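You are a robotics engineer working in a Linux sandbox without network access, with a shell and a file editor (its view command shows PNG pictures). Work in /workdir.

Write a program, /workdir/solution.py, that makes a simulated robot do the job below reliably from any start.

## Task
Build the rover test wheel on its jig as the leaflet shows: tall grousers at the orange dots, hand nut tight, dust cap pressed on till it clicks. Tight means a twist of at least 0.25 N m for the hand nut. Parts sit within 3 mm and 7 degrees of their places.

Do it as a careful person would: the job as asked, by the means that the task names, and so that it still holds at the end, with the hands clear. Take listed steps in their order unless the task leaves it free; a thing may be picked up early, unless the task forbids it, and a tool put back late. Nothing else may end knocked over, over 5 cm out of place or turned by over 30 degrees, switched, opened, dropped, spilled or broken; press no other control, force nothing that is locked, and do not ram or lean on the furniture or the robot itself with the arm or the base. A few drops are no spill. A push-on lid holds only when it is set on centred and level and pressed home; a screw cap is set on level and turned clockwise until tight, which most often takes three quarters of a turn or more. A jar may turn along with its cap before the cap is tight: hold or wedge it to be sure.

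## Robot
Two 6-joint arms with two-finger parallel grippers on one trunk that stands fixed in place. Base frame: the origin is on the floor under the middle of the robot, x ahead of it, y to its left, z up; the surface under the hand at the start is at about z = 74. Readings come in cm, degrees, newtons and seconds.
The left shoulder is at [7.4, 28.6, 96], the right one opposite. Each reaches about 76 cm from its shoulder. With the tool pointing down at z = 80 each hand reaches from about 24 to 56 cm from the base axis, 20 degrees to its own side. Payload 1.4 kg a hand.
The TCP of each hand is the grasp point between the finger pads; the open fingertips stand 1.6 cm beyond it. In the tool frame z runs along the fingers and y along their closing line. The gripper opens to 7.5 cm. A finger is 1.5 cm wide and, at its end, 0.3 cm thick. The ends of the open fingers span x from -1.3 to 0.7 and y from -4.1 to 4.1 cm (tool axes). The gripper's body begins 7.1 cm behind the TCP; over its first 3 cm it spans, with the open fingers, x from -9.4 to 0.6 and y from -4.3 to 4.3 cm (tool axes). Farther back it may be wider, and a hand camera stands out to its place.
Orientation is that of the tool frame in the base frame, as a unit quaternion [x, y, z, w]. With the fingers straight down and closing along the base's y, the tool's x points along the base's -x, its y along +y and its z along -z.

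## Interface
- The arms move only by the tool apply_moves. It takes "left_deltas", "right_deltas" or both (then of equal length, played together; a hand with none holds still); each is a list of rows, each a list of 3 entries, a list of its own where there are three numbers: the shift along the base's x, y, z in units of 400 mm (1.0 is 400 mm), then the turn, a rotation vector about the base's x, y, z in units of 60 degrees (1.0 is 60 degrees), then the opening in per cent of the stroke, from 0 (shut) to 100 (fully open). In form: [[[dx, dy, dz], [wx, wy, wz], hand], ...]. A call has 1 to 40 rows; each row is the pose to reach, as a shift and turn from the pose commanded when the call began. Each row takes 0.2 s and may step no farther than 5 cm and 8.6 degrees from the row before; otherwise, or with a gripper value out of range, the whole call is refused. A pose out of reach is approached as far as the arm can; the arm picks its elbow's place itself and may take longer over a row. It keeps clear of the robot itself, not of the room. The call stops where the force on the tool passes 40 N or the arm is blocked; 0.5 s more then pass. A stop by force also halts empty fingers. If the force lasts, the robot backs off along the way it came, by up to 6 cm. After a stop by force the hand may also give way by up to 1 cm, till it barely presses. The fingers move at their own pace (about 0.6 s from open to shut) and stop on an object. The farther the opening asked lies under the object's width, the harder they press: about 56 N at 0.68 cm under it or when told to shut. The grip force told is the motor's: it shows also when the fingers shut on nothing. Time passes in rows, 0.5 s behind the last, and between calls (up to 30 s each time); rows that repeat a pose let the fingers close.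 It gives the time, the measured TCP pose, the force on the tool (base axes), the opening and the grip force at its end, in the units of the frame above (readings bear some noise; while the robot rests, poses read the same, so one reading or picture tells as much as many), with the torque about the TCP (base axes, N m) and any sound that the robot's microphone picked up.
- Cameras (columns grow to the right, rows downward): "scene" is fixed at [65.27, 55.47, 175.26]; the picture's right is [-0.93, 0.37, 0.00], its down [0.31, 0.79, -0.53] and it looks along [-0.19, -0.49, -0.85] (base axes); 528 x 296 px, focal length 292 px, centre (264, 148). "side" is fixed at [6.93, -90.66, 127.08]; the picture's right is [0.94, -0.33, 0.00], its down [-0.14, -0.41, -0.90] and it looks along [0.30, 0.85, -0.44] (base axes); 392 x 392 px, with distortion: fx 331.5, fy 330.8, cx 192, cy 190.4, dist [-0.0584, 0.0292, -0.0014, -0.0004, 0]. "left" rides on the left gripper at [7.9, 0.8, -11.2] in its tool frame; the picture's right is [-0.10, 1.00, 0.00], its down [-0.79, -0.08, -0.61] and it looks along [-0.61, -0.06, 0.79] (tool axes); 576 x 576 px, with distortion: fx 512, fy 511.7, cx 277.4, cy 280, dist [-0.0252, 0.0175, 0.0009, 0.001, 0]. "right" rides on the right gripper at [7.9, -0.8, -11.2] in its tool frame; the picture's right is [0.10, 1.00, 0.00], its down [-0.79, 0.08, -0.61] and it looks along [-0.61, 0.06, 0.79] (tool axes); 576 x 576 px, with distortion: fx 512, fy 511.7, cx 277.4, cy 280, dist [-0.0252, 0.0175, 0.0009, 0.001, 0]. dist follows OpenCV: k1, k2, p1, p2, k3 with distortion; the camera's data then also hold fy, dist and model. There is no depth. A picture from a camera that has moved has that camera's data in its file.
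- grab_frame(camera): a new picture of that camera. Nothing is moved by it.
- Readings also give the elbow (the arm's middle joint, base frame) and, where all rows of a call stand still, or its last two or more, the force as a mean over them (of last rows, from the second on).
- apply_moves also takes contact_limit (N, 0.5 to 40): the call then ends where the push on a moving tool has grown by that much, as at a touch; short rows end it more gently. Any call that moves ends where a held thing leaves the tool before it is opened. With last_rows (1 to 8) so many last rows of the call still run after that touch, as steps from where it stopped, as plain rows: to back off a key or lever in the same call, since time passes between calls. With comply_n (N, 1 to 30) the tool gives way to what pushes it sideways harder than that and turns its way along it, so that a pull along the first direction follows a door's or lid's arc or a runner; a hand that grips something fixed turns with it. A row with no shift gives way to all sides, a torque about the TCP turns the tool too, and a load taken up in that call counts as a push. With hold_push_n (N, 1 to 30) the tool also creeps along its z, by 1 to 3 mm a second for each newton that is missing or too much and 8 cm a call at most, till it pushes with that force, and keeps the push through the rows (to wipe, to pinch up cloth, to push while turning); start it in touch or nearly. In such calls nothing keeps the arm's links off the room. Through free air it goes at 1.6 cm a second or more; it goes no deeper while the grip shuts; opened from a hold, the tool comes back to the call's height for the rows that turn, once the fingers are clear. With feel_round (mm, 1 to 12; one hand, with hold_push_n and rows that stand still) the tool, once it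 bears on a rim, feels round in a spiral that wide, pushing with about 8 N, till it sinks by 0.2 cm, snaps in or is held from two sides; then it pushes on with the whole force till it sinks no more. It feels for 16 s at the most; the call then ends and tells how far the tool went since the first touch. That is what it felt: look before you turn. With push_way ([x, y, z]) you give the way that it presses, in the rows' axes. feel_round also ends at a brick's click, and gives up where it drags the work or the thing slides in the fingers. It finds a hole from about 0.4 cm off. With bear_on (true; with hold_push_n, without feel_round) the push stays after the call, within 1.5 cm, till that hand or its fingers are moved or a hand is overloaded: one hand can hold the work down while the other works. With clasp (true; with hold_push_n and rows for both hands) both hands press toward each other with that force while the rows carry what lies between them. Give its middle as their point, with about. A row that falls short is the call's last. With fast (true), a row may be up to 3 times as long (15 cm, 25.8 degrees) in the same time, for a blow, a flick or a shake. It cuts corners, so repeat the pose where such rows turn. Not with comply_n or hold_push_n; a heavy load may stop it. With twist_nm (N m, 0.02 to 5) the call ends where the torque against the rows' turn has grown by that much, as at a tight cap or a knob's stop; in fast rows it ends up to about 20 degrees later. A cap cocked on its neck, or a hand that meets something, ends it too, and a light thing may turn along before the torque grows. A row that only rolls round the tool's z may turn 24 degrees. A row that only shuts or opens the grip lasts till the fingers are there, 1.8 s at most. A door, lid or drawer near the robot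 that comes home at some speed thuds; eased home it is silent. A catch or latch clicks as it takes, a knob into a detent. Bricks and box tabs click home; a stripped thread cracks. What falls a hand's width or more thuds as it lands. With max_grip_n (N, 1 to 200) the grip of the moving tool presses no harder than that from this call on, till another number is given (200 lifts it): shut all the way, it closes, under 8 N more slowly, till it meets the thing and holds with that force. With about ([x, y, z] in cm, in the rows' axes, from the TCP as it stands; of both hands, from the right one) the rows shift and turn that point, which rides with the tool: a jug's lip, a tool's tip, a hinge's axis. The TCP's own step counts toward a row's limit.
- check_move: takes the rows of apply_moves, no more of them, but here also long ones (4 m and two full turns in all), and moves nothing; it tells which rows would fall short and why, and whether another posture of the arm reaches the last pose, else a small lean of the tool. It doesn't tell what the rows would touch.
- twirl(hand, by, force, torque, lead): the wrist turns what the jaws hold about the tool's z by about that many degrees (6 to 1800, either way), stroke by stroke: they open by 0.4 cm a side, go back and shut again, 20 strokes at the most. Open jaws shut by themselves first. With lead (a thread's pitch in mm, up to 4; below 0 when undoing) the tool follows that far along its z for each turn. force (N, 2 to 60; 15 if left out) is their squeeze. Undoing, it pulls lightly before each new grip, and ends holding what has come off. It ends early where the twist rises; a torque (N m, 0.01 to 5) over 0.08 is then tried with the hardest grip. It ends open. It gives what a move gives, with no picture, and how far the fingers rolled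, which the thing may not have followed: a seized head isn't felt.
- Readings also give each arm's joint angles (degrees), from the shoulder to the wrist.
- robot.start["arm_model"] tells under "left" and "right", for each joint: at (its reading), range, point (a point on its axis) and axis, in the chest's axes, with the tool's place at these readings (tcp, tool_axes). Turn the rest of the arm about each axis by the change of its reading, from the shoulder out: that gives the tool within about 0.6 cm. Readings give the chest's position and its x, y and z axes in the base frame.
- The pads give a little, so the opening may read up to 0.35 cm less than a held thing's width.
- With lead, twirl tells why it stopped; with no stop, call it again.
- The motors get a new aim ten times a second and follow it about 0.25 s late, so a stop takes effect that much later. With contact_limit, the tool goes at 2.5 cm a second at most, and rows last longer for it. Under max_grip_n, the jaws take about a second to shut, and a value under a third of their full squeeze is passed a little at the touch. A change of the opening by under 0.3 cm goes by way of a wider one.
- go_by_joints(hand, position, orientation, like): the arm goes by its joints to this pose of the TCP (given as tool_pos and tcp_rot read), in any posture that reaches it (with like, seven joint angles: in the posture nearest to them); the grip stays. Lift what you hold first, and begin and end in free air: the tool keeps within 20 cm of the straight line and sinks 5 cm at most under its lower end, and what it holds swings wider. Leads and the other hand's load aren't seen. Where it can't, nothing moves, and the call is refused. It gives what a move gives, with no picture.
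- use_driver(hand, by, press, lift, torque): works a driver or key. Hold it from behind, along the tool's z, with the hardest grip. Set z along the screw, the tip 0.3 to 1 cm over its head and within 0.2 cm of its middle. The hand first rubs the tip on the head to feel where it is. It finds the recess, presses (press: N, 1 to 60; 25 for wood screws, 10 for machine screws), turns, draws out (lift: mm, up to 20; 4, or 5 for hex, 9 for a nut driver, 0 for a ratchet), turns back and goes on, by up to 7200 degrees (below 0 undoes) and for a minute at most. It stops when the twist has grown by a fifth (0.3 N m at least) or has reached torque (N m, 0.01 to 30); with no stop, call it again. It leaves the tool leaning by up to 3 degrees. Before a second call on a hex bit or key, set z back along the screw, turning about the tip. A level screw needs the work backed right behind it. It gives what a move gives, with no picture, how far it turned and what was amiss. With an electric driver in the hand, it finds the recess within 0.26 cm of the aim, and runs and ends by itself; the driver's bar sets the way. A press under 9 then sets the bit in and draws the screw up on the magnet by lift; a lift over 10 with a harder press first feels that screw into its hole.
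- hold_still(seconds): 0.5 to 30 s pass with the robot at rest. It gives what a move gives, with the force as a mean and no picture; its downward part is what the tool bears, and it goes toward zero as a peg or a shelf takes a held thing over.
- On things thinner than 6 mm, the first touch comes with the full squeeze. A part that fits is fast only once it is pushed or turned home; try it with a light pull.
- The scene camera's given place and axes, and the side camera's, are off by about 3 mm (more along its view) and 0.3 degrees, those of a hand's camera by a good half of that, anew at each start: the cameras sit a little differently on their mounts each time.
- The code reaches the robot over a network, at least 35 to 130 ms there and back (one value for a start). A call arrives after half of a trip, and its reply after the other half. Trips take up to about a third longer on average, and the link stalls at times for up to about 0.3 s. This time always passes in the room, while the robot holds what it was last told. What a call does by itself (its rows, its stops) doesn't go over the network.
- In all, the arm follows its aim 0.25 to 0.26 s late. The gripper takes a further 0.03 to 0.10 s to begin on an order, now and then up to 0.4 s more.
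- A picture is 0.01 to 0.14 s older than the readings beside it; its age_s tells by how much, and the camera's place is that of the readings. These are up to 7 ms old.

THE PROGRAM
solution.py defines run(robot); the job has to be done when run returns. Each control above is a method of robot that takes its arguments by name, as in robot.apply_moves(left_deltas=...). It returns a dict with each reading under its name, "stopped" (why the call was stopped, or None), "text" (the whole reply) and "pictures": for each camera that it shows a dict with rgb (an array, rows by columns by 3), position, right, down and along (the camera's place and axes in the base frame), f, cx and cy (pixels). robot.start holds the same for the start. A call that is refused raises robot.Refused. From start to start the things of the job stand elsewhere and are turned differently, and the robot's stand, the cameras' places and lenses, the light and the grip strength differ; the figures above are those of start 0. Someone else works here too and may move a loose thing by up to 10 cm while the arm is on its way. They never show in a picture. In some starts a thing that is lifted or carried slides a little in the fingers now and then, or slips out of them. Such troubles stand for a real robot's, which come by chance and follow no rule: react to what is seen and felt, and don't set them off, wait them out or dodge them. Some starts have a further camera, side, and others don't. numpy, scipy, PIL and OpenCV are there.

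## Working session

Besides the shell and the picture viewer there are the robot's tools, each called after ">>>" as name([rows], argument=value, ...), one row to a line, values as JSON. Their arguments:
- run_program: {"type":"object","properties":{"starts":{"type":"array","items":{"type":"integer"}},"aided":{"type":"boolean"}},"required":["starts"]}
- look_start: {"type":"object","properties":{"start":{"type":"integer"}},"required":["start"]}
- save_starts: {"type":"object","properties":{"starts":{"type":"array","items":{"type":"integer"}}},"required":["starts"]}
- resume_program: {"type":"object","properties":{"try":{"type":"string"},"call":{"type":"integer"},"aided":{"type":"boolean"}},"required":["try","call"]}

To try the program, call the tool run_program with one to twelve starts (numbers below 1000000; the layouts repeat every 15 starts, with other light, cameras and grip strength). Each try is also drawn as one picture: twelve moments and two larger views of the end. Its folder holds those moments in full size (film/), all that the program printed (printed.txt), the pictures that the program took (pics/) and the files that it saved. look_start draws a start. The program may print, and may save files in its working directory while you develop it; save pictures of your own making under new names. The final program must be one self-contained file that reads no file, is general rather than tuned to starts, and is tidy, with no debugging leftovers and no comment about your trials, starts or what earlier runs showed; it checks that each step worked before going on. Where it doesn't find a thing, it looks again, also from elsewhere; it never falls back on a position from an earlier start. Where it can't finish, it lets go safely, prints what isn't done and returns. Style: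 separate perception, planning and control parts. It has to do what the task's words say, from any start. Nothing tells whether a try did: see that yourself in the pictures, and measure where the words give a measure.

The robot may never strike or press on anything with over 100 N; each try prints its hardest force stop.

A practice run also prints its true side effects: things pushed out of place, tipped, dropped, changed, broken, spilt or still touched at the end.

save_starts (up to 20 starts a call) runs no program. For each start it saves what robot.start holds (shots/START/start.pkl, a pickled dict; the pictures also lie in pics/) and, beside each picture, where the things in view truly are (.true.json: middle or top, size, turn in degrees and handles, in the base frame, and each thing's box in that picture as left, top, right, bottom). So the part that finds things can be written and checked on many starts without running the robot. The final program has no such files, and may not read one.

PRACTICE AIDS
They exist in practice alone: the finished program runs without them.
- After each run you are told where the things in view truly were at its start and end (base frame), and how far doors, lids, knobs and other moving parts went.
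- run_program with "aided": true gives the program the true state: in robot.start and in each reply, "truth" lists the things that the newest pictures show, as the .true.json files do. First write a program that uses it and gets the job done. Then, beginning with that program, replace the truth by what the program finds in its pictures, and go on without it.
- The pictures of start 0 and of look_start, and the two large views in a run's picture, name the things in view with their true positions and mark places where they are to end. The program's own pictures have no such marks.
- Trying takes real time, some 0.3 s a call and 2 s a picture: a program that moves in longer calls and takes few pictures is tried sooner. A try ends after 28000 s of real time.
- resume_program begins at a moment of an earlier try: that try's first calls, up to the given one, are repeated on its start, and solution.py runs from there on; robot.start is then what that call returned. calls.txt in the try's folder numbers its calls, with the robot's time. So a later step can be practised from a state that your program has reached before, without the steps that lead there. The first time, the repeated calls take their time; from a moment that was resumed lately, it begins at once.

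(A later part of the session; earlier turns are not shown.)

```bash
cd /workdir && cat src/f_planning.py
```

```text
# ======================================================================================
# Planning: grips
# ======================================================================================

TILTS = np.arange(-60, 46, 7.5)
GROUSER_GRIP_DEPTH = 1.8


class Grip:
    """A pinch of a part: the tool's pose in the part's frame, and the part's width there."""

    def __init__(self, point, heading, tilt, width, cost=0.0, frame=np.eye(4), press=0.0):
        """The pads meet over the point, with the fingertips down at its height.

        The hand leans by the tilt: below zero it points along the heading with its camera low.
        """
        tool = turn(Z, heading) @ turn(Y, tilt) @ DOWN
        pad, *tips = transform(tool, [PAD, (FINGER_FRONT, 0, 1.6), (FINGER[0][1], 0, 1.6)])
        lowest = min(tip[Z] for tip in tips)
        self.pose = inv(frame) @ shift(*np.subtract(point, (pad[X], pad[Y], lowest))) @ tool
        self.width, self.opening, self.press = width, max(width, HEAD_WIDTH) + 1.5, press
        self.cost = cost + abs(tilt + 20) / 80

    def holds(self, opening):
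        """Whether shut fingers that read this opening have the part between them."""
        return max(self.width - 0.55, 0.14) < opening < self.width + 0.35


def grips_for(shape, stance):
    """The ways to pinch a part that rests in this stance, but for those that its symmetries give."""
    length, height = shape.high[X], shape.high[Z]
    if shape is DRUM:
        return [Grip((4.7, 0, height - 1.7), heading, tilt, 1.4, cost)
                for heading, cost in ((180, 0.0), (0, 1.0)) for tilt in TILTS]
    if shape is COVER:
        return [Grip((0, 0, 0.5), heading, tilt, 4.76) for heading in range(0, 72, 18) for tilt in TILTS]
    if shape not in GROUSERS:
        levels = {WASHER: ((-0.45, 0.0), (0.0, 1.0)), NUT: ((0.45, 0.0),)}.get(shape, ((0.2, 0.0),))
        return [Grip((0, 0, z), 0, tilt, 2 * length, cost) for z, cost in levels for tilt in TILTS]
    if stance == 0:
        z = height - GROUSER_GRIP_DEPTH
        ways = [((0.2, 0, z), 0, HEAD_WIDTH, 0.4), ((0.2, 0, z), 180, HEAD_WIDTH, 0.2),
                ((length / 2, 0, z), 90, length, 0.0), ((length / 2, 0, z), -90, length, 0.0)]
        return [Grip(point, heading, tilt, width, cost) for point, heading, width, cost in ways for tilt in TILTS]
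    grips = []
    for sign, tilt, along in itertools.product((1, -1), np.arange(-55, 41, 5.0), (-1.5, 0.0, 1.5)):
        if stance == 1:
            grips.append(Grip((along, 0, length - 1.55), 90 - 90 * sign, tilt, BLADE_WIDTH, frame=turn(Y, -90)))
        else:
            grips.append(Grip((length / 2, along, -0.15), 90 * sign, tilt, length, frame=turn(X, 90), press=0.3))
    return grips


class Place:
    """A pose where a part is taken up or let go, and how far it has to move straight up from there."""

    def __init__(self, pose, rise, thing=None, seat=None, drop=0.0):
        self.pose, self.rise, self.thing, self.seat, self.drop = pose, rise, thing, seat, drop
        self.cost = (drop - seat.drops[0]) / 2 if seat else 0.0


class Transfer:
    """One pick and place. `taken` and `put` are the tool's poses in the frames of the two places."""

    def __init__(self, cost, arm, grip, source, taken, target, put):
        self.cost, self.arm, self.grip = cost, arm, grip
        self.source, self.taken, self.target, self.put = source, taken, target, put

    @property
    def origin(self):
        """The part's pose before the transfer, turned as the grip has it."""
        return self.source.thing.pose @ self.taken @ inv(self.grip.pose)

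    @property
    def twin(self):
        """The part's pose in the target's frame, turned as the grip has it."""
        return self.put @ inv(self.grip.pose)


# ======================================================================================
# Planning: room for the arms
# ======================================================================================

def least_distances(centres, radii, things, cap):
    """For each row of spheres, the least distance to any of the things, up to the cap."""
    flat, spans = centres.reshape(-1, 3), np.broadcast_to(radii, centres.shape[:2]).ravel()
    gaps = np.full(len(flat), float(cap))
    low = np.flatnonzero(flat[:, Z] - spans < MAT_Z + STUD_TOP + 2 + cap)
    for thing in things:
        corners = transform(thing.pose, thing.shape.corners)
        near = low if corners[:, Z].max() < MAT_Z + STUD_TOP + 2 else np.arange(len(flat))
        for axis in (Y, X, Z):
            values, reach = flat[near, axis], spans[near] + cap
            near = near[(values > corners[:, axis].min() - reach) & (values < corners[:, axis].max() + reach)]
        if len(near):
            found = thing.shape.distance(transform(inv(thing.pose), flat[near])) - spans[near]
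            gaps[near] = np.minimum(gaps[near], found)
    return gaps.reshape(centres.shape[:2]).min(1)


def ball_gaps(centres, radii, other_centres, other_radii):
    gaps = norm(centres[..., :, None, :] - other_centres[..., None, :, :], axis=-1)
    return (gaps - radii[:, None] - other_radii).min((-1, -2))


class Planner:
    """Finds poses, routes and transfers that the arms can reach with room to spare."""

    LEAST_SLACK, STAGING_COST = 3.0, 2.5
    CLUTTER_TOP = MAT_Z + 5.5
    LINK_RADII = np.concatenate([spheres[:, 3] for spheres in LINK_BALLS.values()])
    # Fingertips may come down to the floor; the rest of the hand keeps well off it.
    FLOOR_GRACE = np.where(HAND_SLIDES == 0, -0.3, np.where(HAND_BALLS[:, Z] > 0.5, 0.7, 0.1))

    def __init__(self, bench, arms):
        self.bench, self.arms = bench, arms
        self.random = np.random.default_rng(0)
        self.shunned, self.least_room = [], 0.3

    def spheres(self, arm, joints, opening):
        """The centres of the spheres of the hand, of the links, and of the hand where the robot reads it to be."""
        frames = arm.chain.frames(joints)
        local = HAND_BALLS[:, :3] + (np.reshape(opening, (-1, 1)) * HAND_SLIDES)[..., None] * (0, 1, 0)
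        links = [transform(frames[k], spheres[:, :3]) for k, spheres in LINK_BALLS.items()]
        return transform(arm.tool_at(joints), local), np.concatenate(links, 1), transform(frames[-1], local)

    def room(self, arm, joints, opening, ignore=(), held=None, other_arm=False, cap=1.5):
        """The least distance between the arm and all else, for each row of joints."""
        hand, links, as_read = self.spheres(arm, joints, opening)
        things = [thing for thing in self.bench.obstacles() if thing not in ignore]
        radii, body, own = HAND_BALLS[:, 3], HAND_SLIDES == 0, len(LINK_BALLS[1]) + len(LINK_BALLS[2]) - 1
        head = body & (HAND_BALLS[:, Z] > -13)
        gaps = [least_distances(hand, radii + 0.3 * body, things, cap),
                least_distances(as_read, radii + 0.2 + 0.9 * body, [self.bench.platform], cap),
                least_distances(hand + self.FLOOR_GRACE[:, None] * (0, 0, 1), radii, self.bench.floors, cap),
                least_distances(links[:, 2:], self.LINK_RADII[2:] + 0.5, things + self.bench.floors, cap),
                2 * ball_gaps(hand[:, head], radii[head], links[:, :own], self.LINK_RADII[:own] + 1.0)]
        if held:
            points = transform(arm.tool_at(joints) @ held.pose, np.unique(held.shape.corners.round(), axis=0))
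            gaps.append(least_distances(points, 0.3, things + self.bench.floors, cap))
        if other_arm:
            other = self.other(arm)
            theirs = np.concatenate(self.spheres(other, other.joints[None], other.opening)[:2], 1)[0]
            big = np.r_[radii, self.LINK_RADII]
            mine = np.concatenate([hand, links], 1)
            gaps.append(ball_gaps(mine[:, big > 0.6], big[big > 0.6], theirs[big > 0.6], big[big > 0.6] + 2.0))
        return np.min(gaps, axis=0)

    def other(self, arm):
        return next(other for other in self.arms if other is not arm)

    def pose_costs(self, arm, tools, opening, rises=(0.0,), ignore=(), held=None):
        """What it costs to have the tool at each pose and straight above it; inf where it cannot be."""
        shape = tools.shape[:-2]
        tools, opening = tools.reshape(-1, 4, 4), np.broadcast_to(opening, shape).ravel()
        rises = np.broadcast_to(rises, shape + np.shape(rises)[-1:]).reshape(len(tools), -1)
        live = np.flatnonzero(tools[:, 2, 2] < -0.3)
        for side, pose in self.shunned:
            if side == arm.side:
                live = live[norm((tools[live] - pose)[:, :3] * (8, 8, 8, 1), axis=(1, 2)) > 3.5]
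        raised = np.repeat(tools[live, None], rises.shape[1], 1)
        raised[..., 2, 3] += rises[live]
        joints = arm.joints_for(raised)
        slack = arm.chain.slack(joints).min(1)
        live, joints, slack = (values[slack > self.LEAST_SLACK] for values in (live, joints, slack))
        room = np.full(len(live), np.inf)
        for level in range(rises.shape[1]):
            rows = np.flatnonzero(room > self.least_room)
            for some in np.array_split(rows, 1 + len(rows) // 1000) if len(rows) else ():
                found = self.room(arm, joints[some, level], opening[live[some]], ignore, held)
                room[some] = np.minimum(room[some], found)
        comfort = np.maximum(12 - slack, 0) / 10 + np.abs(joints[:, 0, 4:]) @ (1 / 150, 1 / 250)
        costs = np.full(len(tools), np.inf)
        costs[live] = np.where(room > self.least_room, comfort + np.maximum(1.0 - room, 0), np.inf)
        return costs.reshape(shape)

    def room_at(self, arm, tool, opening, ignore=()):
        """The room that the arm has with the tool at a pose; -inf if it does not reach there."""
        joints = arm.joints_for(tool[None])
        return self.room(arm, joints, opening, ignore)[0] if arm.chain.slack(joints)[0] > 1 else -np.inf

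    def raised(self, arm, joints, height):
        """Joints that lift the tool by about this much, letting it tilt a little."""
        weights = np.array([1, 1, 1, 0.1, 0.1, 0.1])
        jacobian = arm.chain.jacobian(joints) * weights[:, None]
        up = np.r_[arm.chain.forward(joints)[2, :3], 0, 0, 0]
        step = np.linalg.solve(jacobian.T @ jacobian + 0.004 * np.eye(6), jacobian.T @ up)
        return joints + step * height

    def route(self, arm, goal, opening, ignore=()):
        """A smooth way to the goal joints, high over the parts, and the room along it."""
        start, shares = arm.joints, np.linspace(0, 1, 41)[:, None]
        low, high = np.minimum(arm.chain.LOW + 2, start), np.maximum(arm.chain.HIGH - 2, start)
        low[2] = min(arm.chain.STRETCHED + 12, start[2])
        lifts = sorted(itertools.product((0, 5, 11, 18, 28), repeat=2), key=lambda pair: sum(pair) + max(pair))
        detours = [(self.raised(arm, start, a), self.raised(arm, goal, b)) for a, b in lifts]
        detours += [(self.raised(arm, start, 15) + self.random.normal(0, 18, 6),
                     self.raised(arm, goal, 15) + self.random.normal(0, 18, 6)) for _ in range(60)]
        best = None
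        for count, (first, second) in enumerate(detours):
            path = np.clip((1 - shares) ** 3 * start + 3 * shares * (1 - shares) * ((1 - shares) * first + shares * second)
                           + shares ** 3 * goal, low, high)
            room = self.room(arm, path, opening, ignore, arm.held, other_arm=True, cap=4.0)
            tools = arm.tool_at(path)
            points = np.vstack([[PAD], transform(arm.held.pose, arm.held.shape.corners)]) if arm.held else [PAD]
            height = transform(tools, points)[..., Z].min(1) - self.CLUTTER_TOP
            ways = [np.maximum(norm(tools[:, :3, 3] - tools[k, :3, 3], axis=1) - 1, 0) for k in (0, -1)]
            lack = [np.minimum(2.0, np.minimum(gap[0] + 0.25 * ways[0], gap[-1] + 0.25 * ways[1])) - gap
                    for gap in (room, height)]
            lack = max(lack[0].max(), 0.5 * lack[1].max())
            if best is None or lack < best[0] - 0.05:
                best = lack, path, room
            if best[0] < 0.2 or (count >= len(lifts) and best[0] < 0.8):
                break
        _, path, room = best
        if room.min() < min(room[0], room[-1], 0.5) - 0.25:
            raise Trouble(f"the {arm.side} arm has no free way")
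        return path, room

    def viewpoints(self, arm, point, away, tilt=-10.0, heading=None):
        """Tool poses from which the camera sees the point from about this far away, best first."""
        bearing = math.degrees(math.atan2(*(point - arm.chain.base[:3, 3])[1::-1]))
        heading = bearing if heading is None else heading
        tools, costs = [], []
        for swing, lean, scale in itertools.product(range(-80, 81, 20), np.arange(-45, 31, 7.5), (0.7, 0.85, 1, 1.2)):
            tool = turn(Z, bearing + swing) @ turn(Y, lean) @ DOWN
            seen = transform(tool @ arm.camera, [unit(np.array([0, -0.3, 1])) * away * scale])[0]
            tools.append(shift(*(point - seen)) @ tool)
            costs.append(abs(lean - tilt) / 20 + abs(wrap(bearing + swing - heading)) / 50 + 4 * abs(scale - 1))
        tools = np.array(tools)
        joints = arm.joints_for(tools)
        good = np.flatnonzero((arm.chain.slack(joints) > 6) & (tools[:, 2, 3] > self.CLUTTER_TOP + 3))
        if len(good):
            good = good[self.room(arm, joints[good], STROKE, held=arm.held, cap=4.0) > 3.0]
        return tools[good[np.argsort(np.array(costs)[good])]]

    def spread_out(self, arm, tools, count):
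        """So many of the poses, as unlike in their joints as can be, in a short order."""
        joints, chosen = arm.joints_for(tools), [0]
        while len(chosen) < min(count, len(tools)):
            chosen.append(int(norm(joints[:, None] - joints[chosen], axis=2).min(1).argmax()))
        order = min(itertools.permutations(chosen[1:]),
                    key=lambda rest: np.abs(np.diff(joints[[0, *rest]], axis=0)).max(1).sum())
        return tools[[0, *order]]

    def look_before(self, arm, tool, thing):
        """A pose from which the open hand sees the thing well and gets to the grasp quickly."""
        options = [(abs(back - 6) / 4 + abs(up - 1.5) / 3 + abs(lean) / 15,
                    shift(z=up) @ tool @ turn(Y, lean) @ shift(z=-back))
                   for back in (4.5, 6, 8, 11) for up in (0, 1.5, 3, 5) for lean in (0, -10, 10, -20, 20)]
        tools = np.array([pose for _, pose in options])
        # Seen from low down, a part does not show how it is turned.
        elevations = np.arcsin(unit((tools @ arm.camera)[:, :3, 3] - thing.middle)[:, Z]) / RAD
        costs = np.array([cost for cost, _ in options]) + np.maximum(35 - elevations, 0) / 8
        corners = transform(thing.pose, thing.shape.corners if thing.shape.radius < 5 else [thing.shape.middle])
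        seen = transform(inv(tools @ arm.camera), corners)
        good = (seen[..., Y] / seen[..., Z] > -0.5).all(1) & (arm.chain.slack(arm.joints_for(tools)) > 4)
        if good.any():
            good[good] = self.room(arm, arm.joints_for(tools[good]), STROKE) > 1.2
        if good.any():
            return tools[good][costs[good].argmin()]
        views = self.viewpoints(arm, thing.middle, 24, heading=yaw_of(tool) + 180)
        if not len(views):
            raise Trouble(f"the {arm.side} hand cannot see the {thing.shape.name}")
        return views[0]

    def best_stroke(self):
        """The arm and the grip that turn the nut farthest at one go, with its yaws before and after."""
        yaws, options = np.arange(0, 360, 4.0), []
        ignore = [self.bench.jig, *self.bench.find(NUT, self.bench.mounted)]
        for arm, grip in itertools.product(self.arms, grips_for(NUT, 0)):
            tools = shift(*self.bench.jig.pose[:3, 3]) @ turn(Z, yaws) @ grip.pose
            free = np.isfinite(self.pose_costs(arm, tools, grip.opening, (NUT_Z - 0.4, STUD_TOP + 1), ignore))
            runs = [np.cumprod(np.roll(free, -k - 1)[::-1]).sum() for k in range(len(yaws))]
            first, span = yaws[np.argmax(runs)], 4.0 * (max(runs) - 1)
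            spare = max(4.0, (span - 140) / 2)
            options.append((min(span, 150) - 60 * grip.cost, arm, grip, first - spare, first - span + spare))
        _, arm, grip, first, last = max(options, key=lambda option: option[0])
        if first - last < 20:
            raise Trouble("no hand can turn the nut")
        return arm, grip, first, last

    # ----- transfers

    def free_spots(self, clear, ignore=()):
        """A few places on the mat that are this far from everything."""
        bench = self.bench
        points = bench.chart.points[::4, ::4].reshape(-1, 2)
        points = points[bench.off_mat(points) < -3.5]
        things = [thing for thing in bench.things + bench.fittings if thing not in ignore]
        posts = np.stack([np.c_[points, np.full(len(points), MAT_Z + z)] for z in (0.2, 1.5, 4.0)], 1)
        room = least_distances(posts, 0.0, things, clear + 4)
        spots = []
        for wish in ((30, 0), (37, 17), (37, -17), (40, 32), (40, -32)):
            score = np.where(room > clear, room - 0.25 * norm(points - wish, axis=1), -np.inf)
            if np.isfinite(score.max()) and all(norm(points[score.argmax()] - spot) > 4 for spot in spots):
                spots.append(points[score.argmax()])
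        return spots

    def stages(self, shape, stance, ignore=()):
        """Places on the mat where a part can be set down to be taken up anew."""
        rest = shape.stances[stance]
        rest = shift(*-transform(rest, [shape.middle])[0, :2]) @ rest
        return [Place(shift(x, y, MAT_Z) @ turn(Z, yaw) @ rest, 3.0)
                for x, y in self.free_spots(shape.radius + 1.5, ignore)
                for yaw in np.arange(0, max(shape.period, 1), 20)]

    def place_costs(self, arm, shape, grips, places, ignore=()):
        """For each grip and place: the cost of the best of the part's symmetries, and the tool there."""
        local = shape.symmetries @ np.array([grip.pose for grip in grips])[:, None]
        tools = np.array([place.pose for place in places])[:, None] @ local[:, None]
        rises = np.array([place.rise for place in places])[:, None, None] * (0, 0.4, 1)
        openings = np.array([grip.opening for grip in grips])[:, None, None]
        costs = self.pose_costs(arm, tools, openings, rises, ignore)
        return (costs.min(2) + [place.cost for place in places],
                local[np.arange(len(grips))[:, None], costs.argmin(2)])

    def transfers(self, shape, stance, sources, targets, ignore=()):
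        """The cheapest transfer from each source to each target; None where there is none."""
        table = [[None] * len(targets) for _ in sources]
        for arm in self.arms if sources and targets else ():
            grips = grips_for(shape, stance)
            if sources[0].thing:
                found = [self.place_costs(arm, shape, grips, [source], [source.thing]) for source in sources]
                take, taken = (np.concatenate(part, 1) for part in zip(*found))
                usable = np.flatnonzero(np.isfinite(take).any(1))
                if not len(usable):
                    continue
                grips, take, taken = [grips[k] for k in usable], take[usable], taken[usable]
                give, put = self.place_costs(arm, shape, grips, targets, ignore)
            else:
                give, put = self.place_costs(arm, shape, grips, targets, ignore)
                usable = np.flatnonzero(np.isfinite(give).any(1))
                if not len(usable):
                    continue
                grips, give, put = [grips[k] for k in usable], give[usable], put[usable]
                take, taken = self.place_costs(arm, shape, grips, sources, ignore)
            own = np.array([grip.cost for grip in grips])
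            # A hand that leans back over the wheel hides the seat from its own camera.
            lean = (np.array([place.pose for place in targets]) @ put)[..., Z, X]
            blind = np.maximum(4 * lean - 0.5, 0) * [place.seat is not None for place in targets]
            totals = (take + own[:, None])[:, :, None] + (give + blind)[:, None, :]
            for s, t in zip(*np.nonzero(np.isfinite(totals.min(0)))):
                g = totals[:, s, t].argmin()
                if table[s][t] is None or totals[g, s, t] < table[s][t].cost:
                    table[s][t] = Transfer(totals[g, s, t], arm, grips[g], sources[s], taken[g, s],
                                           targets[t], put[g, t])
        return table

    def by_stages(self, source, targets):
        """The first transfer of the cheapest way over one or two stages, and that way's cost."""
        shape, ignore = source.thing.shape, [source.thing]
        stance = shape.stance_of(source.pose)
        upright = self.stages(shape, 0, ignore)
        onward = costs_of(self.transfers(shape, 0, upright, targets, ignore), targets).min(1, initial=np.inf)
        upright, onward = [place for place, cost in zip(upright, onward) if cost < np.inf], onward[onward < np.inf]
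        first = self.transfers(shape, stance, [source], upright, ignore)[0]
        totals = costs_of([first], upright)[0] + onward + self.STAGING_COST
        if totals.min(initial=np.inf) == np.inf and upright:
            between = self.stages(shape, stance, ignore)
            second = costs_of(self.transfers(shape, stance, between, upright, ignore), upright)
            first = self.transfers(shape, stance, [source], between, ignore)[0]
            totals = costs_of([first], between)[0] + (second + onward).min(1) + 2 * self.STAGING_COST
        return (first[totals.argmin()], totals.min()) if totals.min(initial=np.inf) < np.inf else (None, np.inf)

    def toward(self, seats):
        """The next pick and place that brings a loose part toward one of these seats, or None."""
        shape, jig = seats[0].shape, self.bench.jig.pose
        targets = [Place(shift(z=drop) @ jig @ seat.pose, seat.clear - drop, seat=seat, drop=drop)
                   for seat in seats for drop in seat.drops]
        sources = [Place(thing.pose, 4.0, thing=thing) for thing in self.bench.find(shape)]
        upright = [source for source in sources if shape.stance_of(source.pose) == 0]
        table = self.transfers(shape, 0, upright, targets)
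        costs = costs_of(table, targets)
        pairs = zip(*linear_sum_assignment(np.minimum(costs, 2 * self.STAGING_COST + 1)))
        direct = min((table[s][t] for s, t in pairs if table[s][t]), key=lambda move: move.cost, default=None)
        if direct and direct.cost < self.STAGING_COST + 1.5:
            return direct
        for source in sorted(sources, key=lambda source: source not in upright):
            staged, cost = self.by_stages(source, targets)
            if staged:
                return direct if direct and direct.cost < cost else staged
        return direct

    def clearing(self, shape):
        """A pick and place that takes a small part away from beside a part of this shape, or None."""
        pairs = [(norm(thing.middle - other.middle) - shape.radius, other) for thing in self.bench.find(shape)
                 for other in self.bench.loose if other is not thing and other.shape.colour]
        for _, other in sorted((pair for pair in pairs if pair[0] < 8), key=lambda pair: pair[0]):
            stance = other.shape.stance_of(other.pose)
            moves = self.transfers(other.shape, stance, [Place(other.pose, 4.0, thing=other)],
                                   self.stages(other.shape, stance), [other])[0]
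            if any(moves):
                return min(filter(None, moves), key=lambda move: move.cost)
        return None

    def shun(self, move):
        """Keeps later transfers away from the tool pose at which this one has failed."""
        pose = move.target.pose @ move.put if move.arm.held else move.source.thing.pose @ move.taken
        self.shunned.append((move.arm.side, pose))

    def refuge(self, move):
        """A pose at which the held part of a failed transfer can be set down."""
        shape = move.source.thing.shape
        places = self.stages(shape, shape.stance_of(move.origin)) if shape.colour else []
        if places:
            costs, tools = self.place_costs(move.arm, shape, [move.grip], places)
            costs = costs[0] + [distance(place.pose, move.origin) / 50 for place in places]
            if np.isfinite(costs.min()):
                return places[costs.argmin()].pose @ tools[0, costs.argmin()] @ inv(move.grip.pose)
        return move.origin

    def resting_tool(self, arm, grip, goal):
        """The tool pose that sets the held part down at the goal, as nearly level as the room allows."""
        corners = arm.held.shape.corners
        for share in (0.0, 0.3, 0.6, 1.0):
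            tool = blend(goal @ inv(arm.held.pose), goal @ grip.pose, share)
            gap = transform(tool @ arm.held.pose, corners)[:, Z].min() - transform(goal, corners)[:, Z].min()
            tool = shift(z=-gap) @ tool
            if self.room_at(arm, tool, grip.opening) > -0.3:
                return tool
        return shift(z=max((tool - goal @ grip.pose)[Z, 3], 0.0)) @ goal @ grip.pose

    def next_transfer(self, seats):
        """The next pick and place on the way to one of these seats, with less room if need be; or None."""
        shape = seats[0].shape
        move = self.toward(seats)
        if move is None and self.shunned:
            self.shunned = []
            move = self.toward(seats)
        usual = self.least_room
        for self.least_room in (0.05, -0.2):
            move = move or self.toward(seats) or self.clearing(shape)
        self.least_room = usual
        return move


class Lookout:
    """Picks camera poses that show the bench bit by bit, and then again from other sides."""

    def __init__(self, planner):
        self.points = planner.bench.zone_points(2.0, MAT_Z + 1.5)
        options = [self.options(planner, arm) for arm in planner.arms]
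        self.arms = np.repeat(planner.arms, [len(tools) for tools, _, _ in options])
        self.tools, self.joints, self.sees = (np.concatenate(part) for part in zip(*options))
        self.fresh = np.ones(len(self.tools))

    def options(self, planner, arm):
        """An arm's poses over the bench, their joints, and which points each shows clear of the fingers."""
        grid = itertools.product(range(-80, 81, 10), (18, 24, 30, 36, 42), (98, 107), range(-60, 61, 30), (-10, 5, 20))
        foot = shift(*arm.chain.base[:2, 3])
        tools = np.array([foot @ turn(Z, bearing) @ shift(reach, 0, z) @ turn(Z, heading) @ turn(Y, tilt) @ DOWN
                          for bearing, reach, z, heading, tilt in grid])
        tools = tools[(arm.chain.slack(arm.joints_for(tools)) > 6) & (tools[:, Y, 3] * SIDES[arm.side] > -10)]
        tools = tools[planner.room(arm, arm.joints_for(tools), STROKE, cap=4.0) > 3.0]
        view = arm.first_view
        clear = np.pad(~view.blocked()[1:-1, 1:-1], 1)
        margins = cv2.distanceTransform(np.uint8(clear), cv2.DIST_L2, 3)
        local = transform(inv(tools @ arm.camera), self.points)
        margins = view.sample(margins, view.project(transform(view.pose, local)))
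        return tools, arm.joints_for(tools), (margins * local[..., Z] / view.focal[0] > 2.8) & (norm(local, axis=2) < 50)

    def tour(self, place=None):
        """Arms and their poses, without end; they look round the place at first, if one is given."""
        need = np.ones(len(self.points))
        if place is not None:
            need += 50 * np.exp(-(norm(self.points[:, :2] - place[:2], axis=1) / 10) ** 2)
        same_arm = np.ones(len(self.tools), bool)
        while True:
            ways = norm(self.joints - [arm.joints for arm in self.arms], axis=1) + 500 * ~same_arm
            best = int(np.argmax(self.sees @ need * self.fresh / (1 + ways / 400)))
            same_arm = self.arms == self.arms[best]
            need[self.sees[best]] *= 0.08
            self.fresh *= 1 - 0.8 * same_arm * np.exp(-(norm(self.joints - self.joints[best], axis=1) / 25) ** 2)
            yield self.arms[best], self.tools[best]


def costs_of(table, targets):
    return np.reshape([move.cost if move else np.inf for row in table for move in row], (len(table), len(targets)))
```

```bash
cd /workdir && cat ins.py dev.py devtail.py dry2.py ed.py brief.py | head -330; ls runs | tail -30
```

```text
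import sys,re,glob
import numpy as np
np.set_printoptions(precision=2,suppress=True,linewidth=200,sign=' ',floatmode='fixed')
vec=lambda s:np.array(re.search(r'\[([^\]]*)\]',s).group(1).split(),float)
rows=[]
for run in sys.argv[1:]:
    name=None;T=None
    for l in open(f'runs/{run}/notes.txt'):
        m=re.match(r'\[(\d+) t(\d+) cpu\d+\] +(.*)',l)
        if not m: continue
        k,t,s=m.groups(); w=s.split()
        if w[0]=='pick': name=w[1][0]+' '+w[2]; g='grouser' in s
        if w[0]=='TRUE-mine': T=vec(s); cam=vec(s.split('cam')[1])
        if w[0]=='err': err=vec(s)
        if w[0]=='lower' and g and T is not None and w[1]=='4.40':
            e=vec(s); rows.append((e[2]>0.6,run[4:],k,name,cam,T,err,e)); T=None
for r in sorted(rows,key=lambda r:(r[0],round(r[4][0]),round(r[4][1]))):
    print('MISS' if r[0] else '    ',r[1][5:],r[2],r[3],'cam',r[4],'T',r[5][:2],'err',r[6][[0,1,3,4,5]],'low',r[7][:3])
import glob,pickle,sys
def source(parts='abcdefghij'):
    return ''.join(open(f).read() for f in sorted(glob.glob('/workdir/src/*.py')) if f.split('/')[-1][0] in parts)
def load(g,parts='abcdefghij'):
    open('/tmp/_all.py','w').write(source(parts)); exec(compile(source(parts),'/tmp/_all.py','exec'),g)
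    g['np'].set_printoptions(precision=2,suppress=True,linewidth=170)
def start(s): return pickle.load(open(f'/workdir/shots/{s}/start.pkl','rb'))
def overlay(g,view,things,size=400,pad=10,others=(),box=None):
    import numpy as np, cv2
    P=[];F=[]
    for t in things:
        pts,found,n,sg,seen=g['match_edges'](view,t,[*view.hand,*others],2)
        u=view.project(g['transform'](t.pose,pts)); P.append(u); F.append(np.nan_to_num(np.linalg.norm(found-u,axis=1),nan=9)<1)
    P=np.vstack(P) if P else np.zeros((0,2)); F=np.concatenate(F) if F else []
    if box is not None: c,h=np.array(box[:2],float),box[2]
    elif len(P): c=(P.min(0)+P.max(0))/2; h=(P.max(0)-P.min(0)).max()/2+pad
    else: c,h=np.array([288,288.]),288
    z=size/(2*h); M=np.array([[z,0,size/2-z*c[0]],[0,z,size/2-z*c[1]]])
    im=cv2.warpAffine((255*(np.clip(view.image[:,:,::-1],0,255)/255)**.8).astype('uint8'),M,(size,size),flags=cv2.INTER_CUBIC)
    for u,f in zip(P,F): cv2.circle(im,tuple(np.round((M@np.r_[u,1])*16).astype(int).tolist()),16,(0,255,0) if f else (255,0,255),-1,cv2.LINE_AA,4)
    return im
def build(main=None):
    s=source()
    if main is None: s=s.replace('def run(robot):','def main(robot):')
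    else: s=s.replace('def run(robot):','def _run(robot):')+'\n'+open(main).read()
    open('/workdir/solution.py','w').write(s+open('/workdir/devtail.py').read())
class Done(BaseException): pass
class Replay:
    """plays a recorded run back"""
    class Refused(Exception): pass
    def __init__(s,run,upto=10**9):
        s.start,s.log=pickle.load(open(f'/workdir/runs/{run}/log.pkl','rb')); s.k=0; s.upto=upto
        s.pics=[f for f in sorted(glob.glob(f'/workdir/runs/{run}/pics/*.png'),key=lambda f:int(f.split('/')[-1].split('_')[0])) if not f.split('/')[-1].startswith('000_')]; s.p=0
    def __getattr__(s,name):
        def call(**kw):
            import cv2,copy
            if s.k>=min(len(s.log),s.upto): raise Done()
            n,k,r=s.log[s.k]
            if n!=name: print('replay diverges at',s.k,n,name); raise Done()
            s.k+=1; r=copy.deepcopy(r)
            for c,p in r['pictures'].items():
                assert c in s.pics[s.p]; p['rgb']=cv2.imread(s.pics[s.p])[:,:,::-1].copy(); s.p+=1
            return r
        return call
def load_dev(g,main=None):
    s=source().replace('def run(robot):','def main(robot):' if main is None else 'def _run(robot):')+('\n'+open(main).read() if main else '')+open('/workdir/devtail.py').read()
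    open('/tmp/_all.py','w').write(s); g['ECHO']=True; exec(compile(s,'/tmp/_all.py','exec'),g)
def truth(s):
    import json
    T={}
    for f in glob.glob(f'/workdir/shots/{s%15}/pics/*.true.json'):
        for t in json.load(open(f))['things']: T[(t['name'],tuple(t['centre']))]=t
    return list(T.values())
class Fake:
    """kinematic stand-in: no physics, start pictures only"""
    class Refused(Exception): pass
    def __init__(s,g,st): s.g=g; s.start=st; s.r=dict(st); s.t=0; s.rows=0
    def apply_moves(s,**kw):
        g=s.g; np=g['np']; R=g['Rotation']
        for side in ('left','right'):
            rows=kw.get(side+'_deltas')
            if rows:
                P=np.array([[0,0,0]]+[r[0] for r in rows])*40; W=R.from_rotvec(np.array([[0,0,0]]+[r[1] for r in rows])*60,degrees=True)
                assert len(rows)<=40 and np.linalg.norm(np.diff(P,axis=0),axis=1).max()<=5 and np.degrees((W[1:]*W[:-1].inv()).magnitude()).max()<=8.6,(np.diff(P,axis=0),np.degrees((W[1:]*W[:-1].inv()).magnitude()))
                s.r[side+'_tool_pos']=list(s.r[side+'_tool_pos']+P[-1]); s.r[side+'_tcp_rot']=list((W[-1]*R.from_quat(s.r[side+'_tcp_rot'])).as_quat()); s.r[side+'_grip_width']=rows[-1][2]*.075
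                s.t+=.2*len(rows)+.6
        return dict(s.r,stopped=None,text='',time=s.t,pictures={})
    def grab_frame(s,camera): return dict(pictures={camera:s.start['pictures'][camera]},text='',stopped=None)
def restore(g,start,L):
    """bench, eyes, view and held part of a saved look"""
    S={s.name:s for s in g['STEPS']}
    cal=g['Calibration'](start,L['jig']); cal.state,cal.covariance,cal.seen_at=L['cal'][0].copy(),L['cal'][1].copy(),dict(L['cal'][2])
    b=g['Bench'](L['jig']); T=lambda t:g['Thing'](S[t[0]],t[1].copy(),t[2])
    b.mounted=[T(t) for t in L['mounted']]; b.loose=[T(t) for t in L['loose']]
    v=g['HandView'](L['picture'],L['side'],L['joints'],L['camera'],L['opening'],L['load']); v.set_tool(L['tool'])
    return g['Eyes'](cal,b),v,L['held'] and T(L['held'])
def looks(run): return pickle.load(open(f'/workdir/runs/{run}/looks.pkl','rb'))


# ---------------------------------------------------------------- development only
import pickle, time, traceback
np.set_printoptions(precision=2, suppress=True, linewidth=170)
LOG = []
def note(*a):
    s = ' '.join(f'{x:.2f}' if isinstance(x, float) else str(x) for x in a)
    s = f'[{len(LOG)} t{LOG[-1][2].get("time", 0) if LOG else 0:.0f} cpu{time.process_time():.0f}] ' + s
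    if globals().get('ECHO'): print(s)
    else: open('notes.txt', 'a').write(s + '\n')
class Logged:
    def __init__(s, robot):
        s.robot, s.start, s.Refused, s.t = robot, robot.start, robot.Refused, 0
    def __getattr__(s, name):
        def call(**kw):
            r = getattr(s.robot, name)(**kw); s.t = r.get('time', s.t)
            slim = dict(r, time=s.t, pictures={c: {k: v for k, v in p.items() if k != 'rgb'} for c, p in r.get('pictures', {}).items()})
            LOG.append((name, kw, slim))
            if r.get('stopped') or 'out of reach' in r['text']: note('STOP', r.get('stopped'), [l for l in r['text'].split('\n') if 'out of reach' in l][:1])
            snd = [l for l in r['text'].split('\n') if any(w in l for w in ('sound', 'heard', 'click', 'thud', 'crack'))]
            if snd: note('SOUND', snd)
            return r
        return call
def truly(job, arm, goal):
    T = job.link.readings.get('truth')
    if not T: return
    sh = arm.held.shape; mine = transform(arm.tool @ arm.held.pose, [sh.middle])[0]; want = transform(goal, [sh.middle])[0]
    t = [t for t in T if sh.name in t['name']]
    if not t: return
    t = min(t, key=lambda t: norm(mine - t['centre'])); j = job.bench.jig.pose[:3, 3]
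    hub = np.array([min((45.5, 50.5, 55.5), key=lambda x: abs(x - j[0])), min((-6.8, -1.8, 3.2, 8.2), key=lambda y: abs(y - j[1])), 75])
    rel = (t['centre'] - hub) - (mine - j)
    if sh in GROUSERS:
        d = [t for t in T if t['name'] == 'wheel drum']
        if not d: return
        a = d[0]['yaw'] + 18; a += 36 * round(wrap(math.degrees(math.atan2(*(want - j)[1::-1])) - a) / 36)
        rel = (t['centre'] - transform(shift(*d[0]['centre'][:2], 75) @ turn(Z, a), [(7.975 + sh.middle[0], 0, want[2] - 75)])[0]) - (mine - want)
    note('  TRUE-mine', goal[:3, :3].T @ rel, 'z', t['centre'][2], 'tilt', t['tilt'], 'cam', unit(goal[:3, :3].T @ (mine - (arm.tool @ arm.camera)[:3, 3])))
SNAPS = {}
def snapshot(job):
    th = lambda t: t and (t.shape.name, t.pose.copy(), t.seat)
    c, b = job.calibration, job.bench
    SNAPS[len(LOG)] = dict(cal=(c.state.copy(), c.covariance.copy(), dict(c.seen_at)), mounted=[th(t) for t in b.mounted], loose=[th(t) for t in b.loose],
        empty={s.name: [STEPS[s].index(x) for x in v] for s, v in job.empty.items()},
        arms=[(a.command, a.aim, a.ways, a.camera, a.asked_opening, th(a.held), a.bearing) for a in job.arms])
def resumed(robot, run, call):
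    start, _ = pickle.load(open(f'/workdir/runs/{run}/log.pkl', 'rb')); snap = pickle.load(open(f'/workdir/runs/{run}/snaps.pkl', 'rb'))[call]
    now, robot.start = robot.start, start
    job = Job(robot); job.link.readings.update(now)
    S = {s.name: s for s in STEPS}; T = lambda t: t and Thing(S[t[0]], t[1].copy(), t[2])
    c, b = job.calibration, job.bench
    c.state, c.covariance, c.seen_at = snap['cal']
    b.mounted, b.loose = [T(t) for t in snap['mounted']], [T(t) for t in snap['loose']]
    job.eyes.reseat(); job.empty = {S[n]: [STEPS[S[n]][k] for k in v] for n, v in snap['empty'].items()}
    for a, v in zip(job.arms, snap['arms']):
        a.command, a.aim, a.ways, a.camera, a.asked_opening, held, a.bearing = v; a.held = T(held)
    return job
def hooked(pick):
    def call(job, move):
        snapshot(job); note('snap', len(LOG)); r = pick(job, move); snapshot(job); return r
    return call
Job.pick = hooked(Job.pick)
def run(robot):
    logged = Logged(robot)
    try: main(logged)
    except Exception: print(traceback.format_exc()[-900:]); note(traceback.format_exc())
    finally:
        if not globals().get('ECHO'): pickle.dump((logged.start, LOG), open('log.pkl', 'wb')); pickle.dump(SNAPS, open('snaps.pkl', 'wb'))
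import sys
sys.argv=['x']; exec(open('/workdir/dry.py').read().split("if __name__")[0])
ECHO=False; note=lambda *a:print(*a) if 'TROUBLE' in str(a[0]) else None
Eyes.sight_kind=lambda s,v,shape,near=None: s.bench.find(shape)
Eyes.sight_held=lambda *a:True; Eyes.sight_wheel=lambda *a:True; Eyes.sight_holders=lambda *a:None; Eyes.sight_seated=lambda *a:0.0
so=Arm.set_opening
W=[0]
def set_opening(s,o,**k): so(s,o or W[0],**k)
Arm.set_opening=set_opening
pk=Job.pick
def pick(s,m): W[0]=m.grip.width; pk(s,m)
Job.pick=pick
fo=Arm.follow; N=[0]
def follow(s,rows,opening=None,trust=1.0,**k):
    if 'twist_nm' in k:
        N[0]+=1
        if N[0]%6==0: fo(s,rows[:3]); raise Stopped('twist')
    fo(s,rows,opening,trust,**k)
Arm.follow=follow
Arm.twist=lambda s,p: (N.append(0),0.1 if N[0]%6 else .1*(len(N)%9))[1]
pr=Arm.press; S=[0]
Arm.press=lambda s,f:(pr(s,f),f>10 and s.link.sounds.append("snap"))[0]
for s in (0,1):
    job=make(s); t0=time.process_time()
    try:
        job.survey=lambda *a,**k:None; job.build(); job.withdraw(); print(job.report())
    except Trouble as e: print(e)
    print(s,job.link.robot.t,time.process_time()-t0)
def edit(p,*pairs):
    p='/workdir/src/'+[f for f in sorted(__import__('os').listdir('/workdir/src')) if f.startswith(p)][0]
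    s=open(p).read()
    for a,b in pairs:
        if isinstance(a,tuple): i=s.index(a[0]); j=s.index(a[1],i) if a[1] else len(s); s=s[:i]+b+s[j:]; continue
        assert s.count(a)==1,(p,a,s.count(a))
        s=s.replace(a,b)
    open(p,'w').write(s)
import sys,re
for run in sys.argv[1:]:
    print('==',run); cur=''
    for l in open(f'/workdir/runs/{run}/notes.txt'):
        m=re.match(r'\[(\d+) t(\d+) cpu\d+\] +(.*)',l)
        if not m: continue
        k,t,s=m.groups(); s=re.sub(r'\s+',' ',s).replace('[ ','[')
        w=s.split()[0]
        if w=='pick':
            print(cur); p=s.split(); cur=f'{k} t{t} {p[1][0].upper()} {p[2]} {p[3][:3]} {p[-1]}'; last=None
        elif w=='TRUE-mine': last=s.split('z')[0][10:]+'cam'+s.split('cam')[1]
        elif w=='lower' and last: cur+=' T'+last; last=None
        elif w=='FEEL': cur+=' FEEL'
        elif w=='STANDING': cur+=' st '+s.split()[1]
        elif w=='held' and float(s.split()[1])<0.7: cur+=' HELD?'+s.split()[1]
        elif w in('TROUBLE','STOP','SOUND'): cur+=f'\n   {k} '+s[:170]
    print(cur)
009_start3
009_start5
010_start0
010_start2
010_start4
011_start0
011_start2
011_start4
011_start6
012_start6
013_start6
014_start0
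014_start1
014_start2
014_start4
015_start1
015_start3
015_start5
015_start7
015_start8
015_start9
016_start3
017_start3
018_start18
018_start24
018_start25
018_start27
018_start5
018_start7
019_start27
```

```bash
cd /workdir && python ins.py 018_start5 018_start7 018_start18 018_start24 018_start25 018_start27 015_start1 015_start3 015_start5 015_start7 015_start8 015_start9 | grep MISS | cut -c1-170
```

```text
MISS 7 199 l short cam [-0.74  0.04 -0.68] T [-0.22  0.04] err [ 0.05  0.02  0.07  0.01 -0.02] low [ 0.02  0.04  1.03]
MISS 1 195 l short cam [-0.65  0.03 -0.76] T [ 0.20  0.03] err [-0.02  0.09  0.07  0.17  0.01] low [ 0.01 -0.01  0.77]
MISS 7 244 l short cam [-0.03 -0.98 -0.18] T [ 0.03  0.11] err [-0.05  0.04 -1.17  0.09 -0.62] low [ 0.18 -0.22  1.03]
MISS 24 239 l short cam [-0.06 -0.84 -0.53] T [-0.04  0.11] err [-0.05  0.01 -0.18 -0.20 -0.02] low [ 0.07 -0.21  1.09]
MISS 24 252 l short cam [-0.06 -0.84 -0.54] T [ 0.02  0.19] err [ 0.02  0.05  0.01 -0.30 -0.20] low [ 0.10 -0.15  1.13]
MISS 24 266 l short cam [-0.06 -0.84 -0.53] T [ 0.01  0.26] err [-0.09  0.05  0.04  0.15  0.08] low [ 0.18 -0.04  1.09]
MISS 5 215 l short cam [ 0.03  0.90 -0.44] T [-0.00  0.00] err [-0.07  0.02 -0.17  0.02 -0.25] low [ 0.12  0.54  1.12]
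MISS 1 74 l tall cam [ 0.04  0.68 -0.73] T [-0.02 -0.02] err [ 0.00 -0.06  0.01 -0.17  0.34] low [ 0.00 -0.10  0.89]
MISS 3 162 r short cam [-0.04  0.60 -0.80] T [-0.02 -0.05] err [ 0.04  0.05  0.13  0.13 -0.37] low [-0.01 -0.09  0.86]
MISS 5 98 l tall cam [ 0.05  0.76 -0.65] T [-0.10  0.01] err [-0.05 -0.04  0.07 -0.06  0.04] low [-0.10  0.12  1.06]
MISS 25 172 r tall cam [ 0.94  0.05 -0.34] T [-0.06 -0.02] err [-0.03  0.03 -0.21 -0.01 -0.15] low [ 0.24  0.30  1.06]
MISS 27 181 l tall cam [ 0.91 -0.04 -0.41] T [ 0.02 -0.07] err [ 0.00  0.07  0.14  0.14  0.14] low [ 0.46 -0.24  1.16]
MISS 27 191 l tall cam [ 0.91 -0.04 -0.41] T [-0.12  0.06] err [ 0.05  0.06  0.11 -0.17  0.28] low [ 0.05  0.06  0.83]
MISS 3 131 r tall cam [ 0.79  0.05 -0.61] T [-0.06 -0.02] err [-0.01  0.02 -0.08 -0.15  0.03] low [-0.06  0.08  0.86]
```

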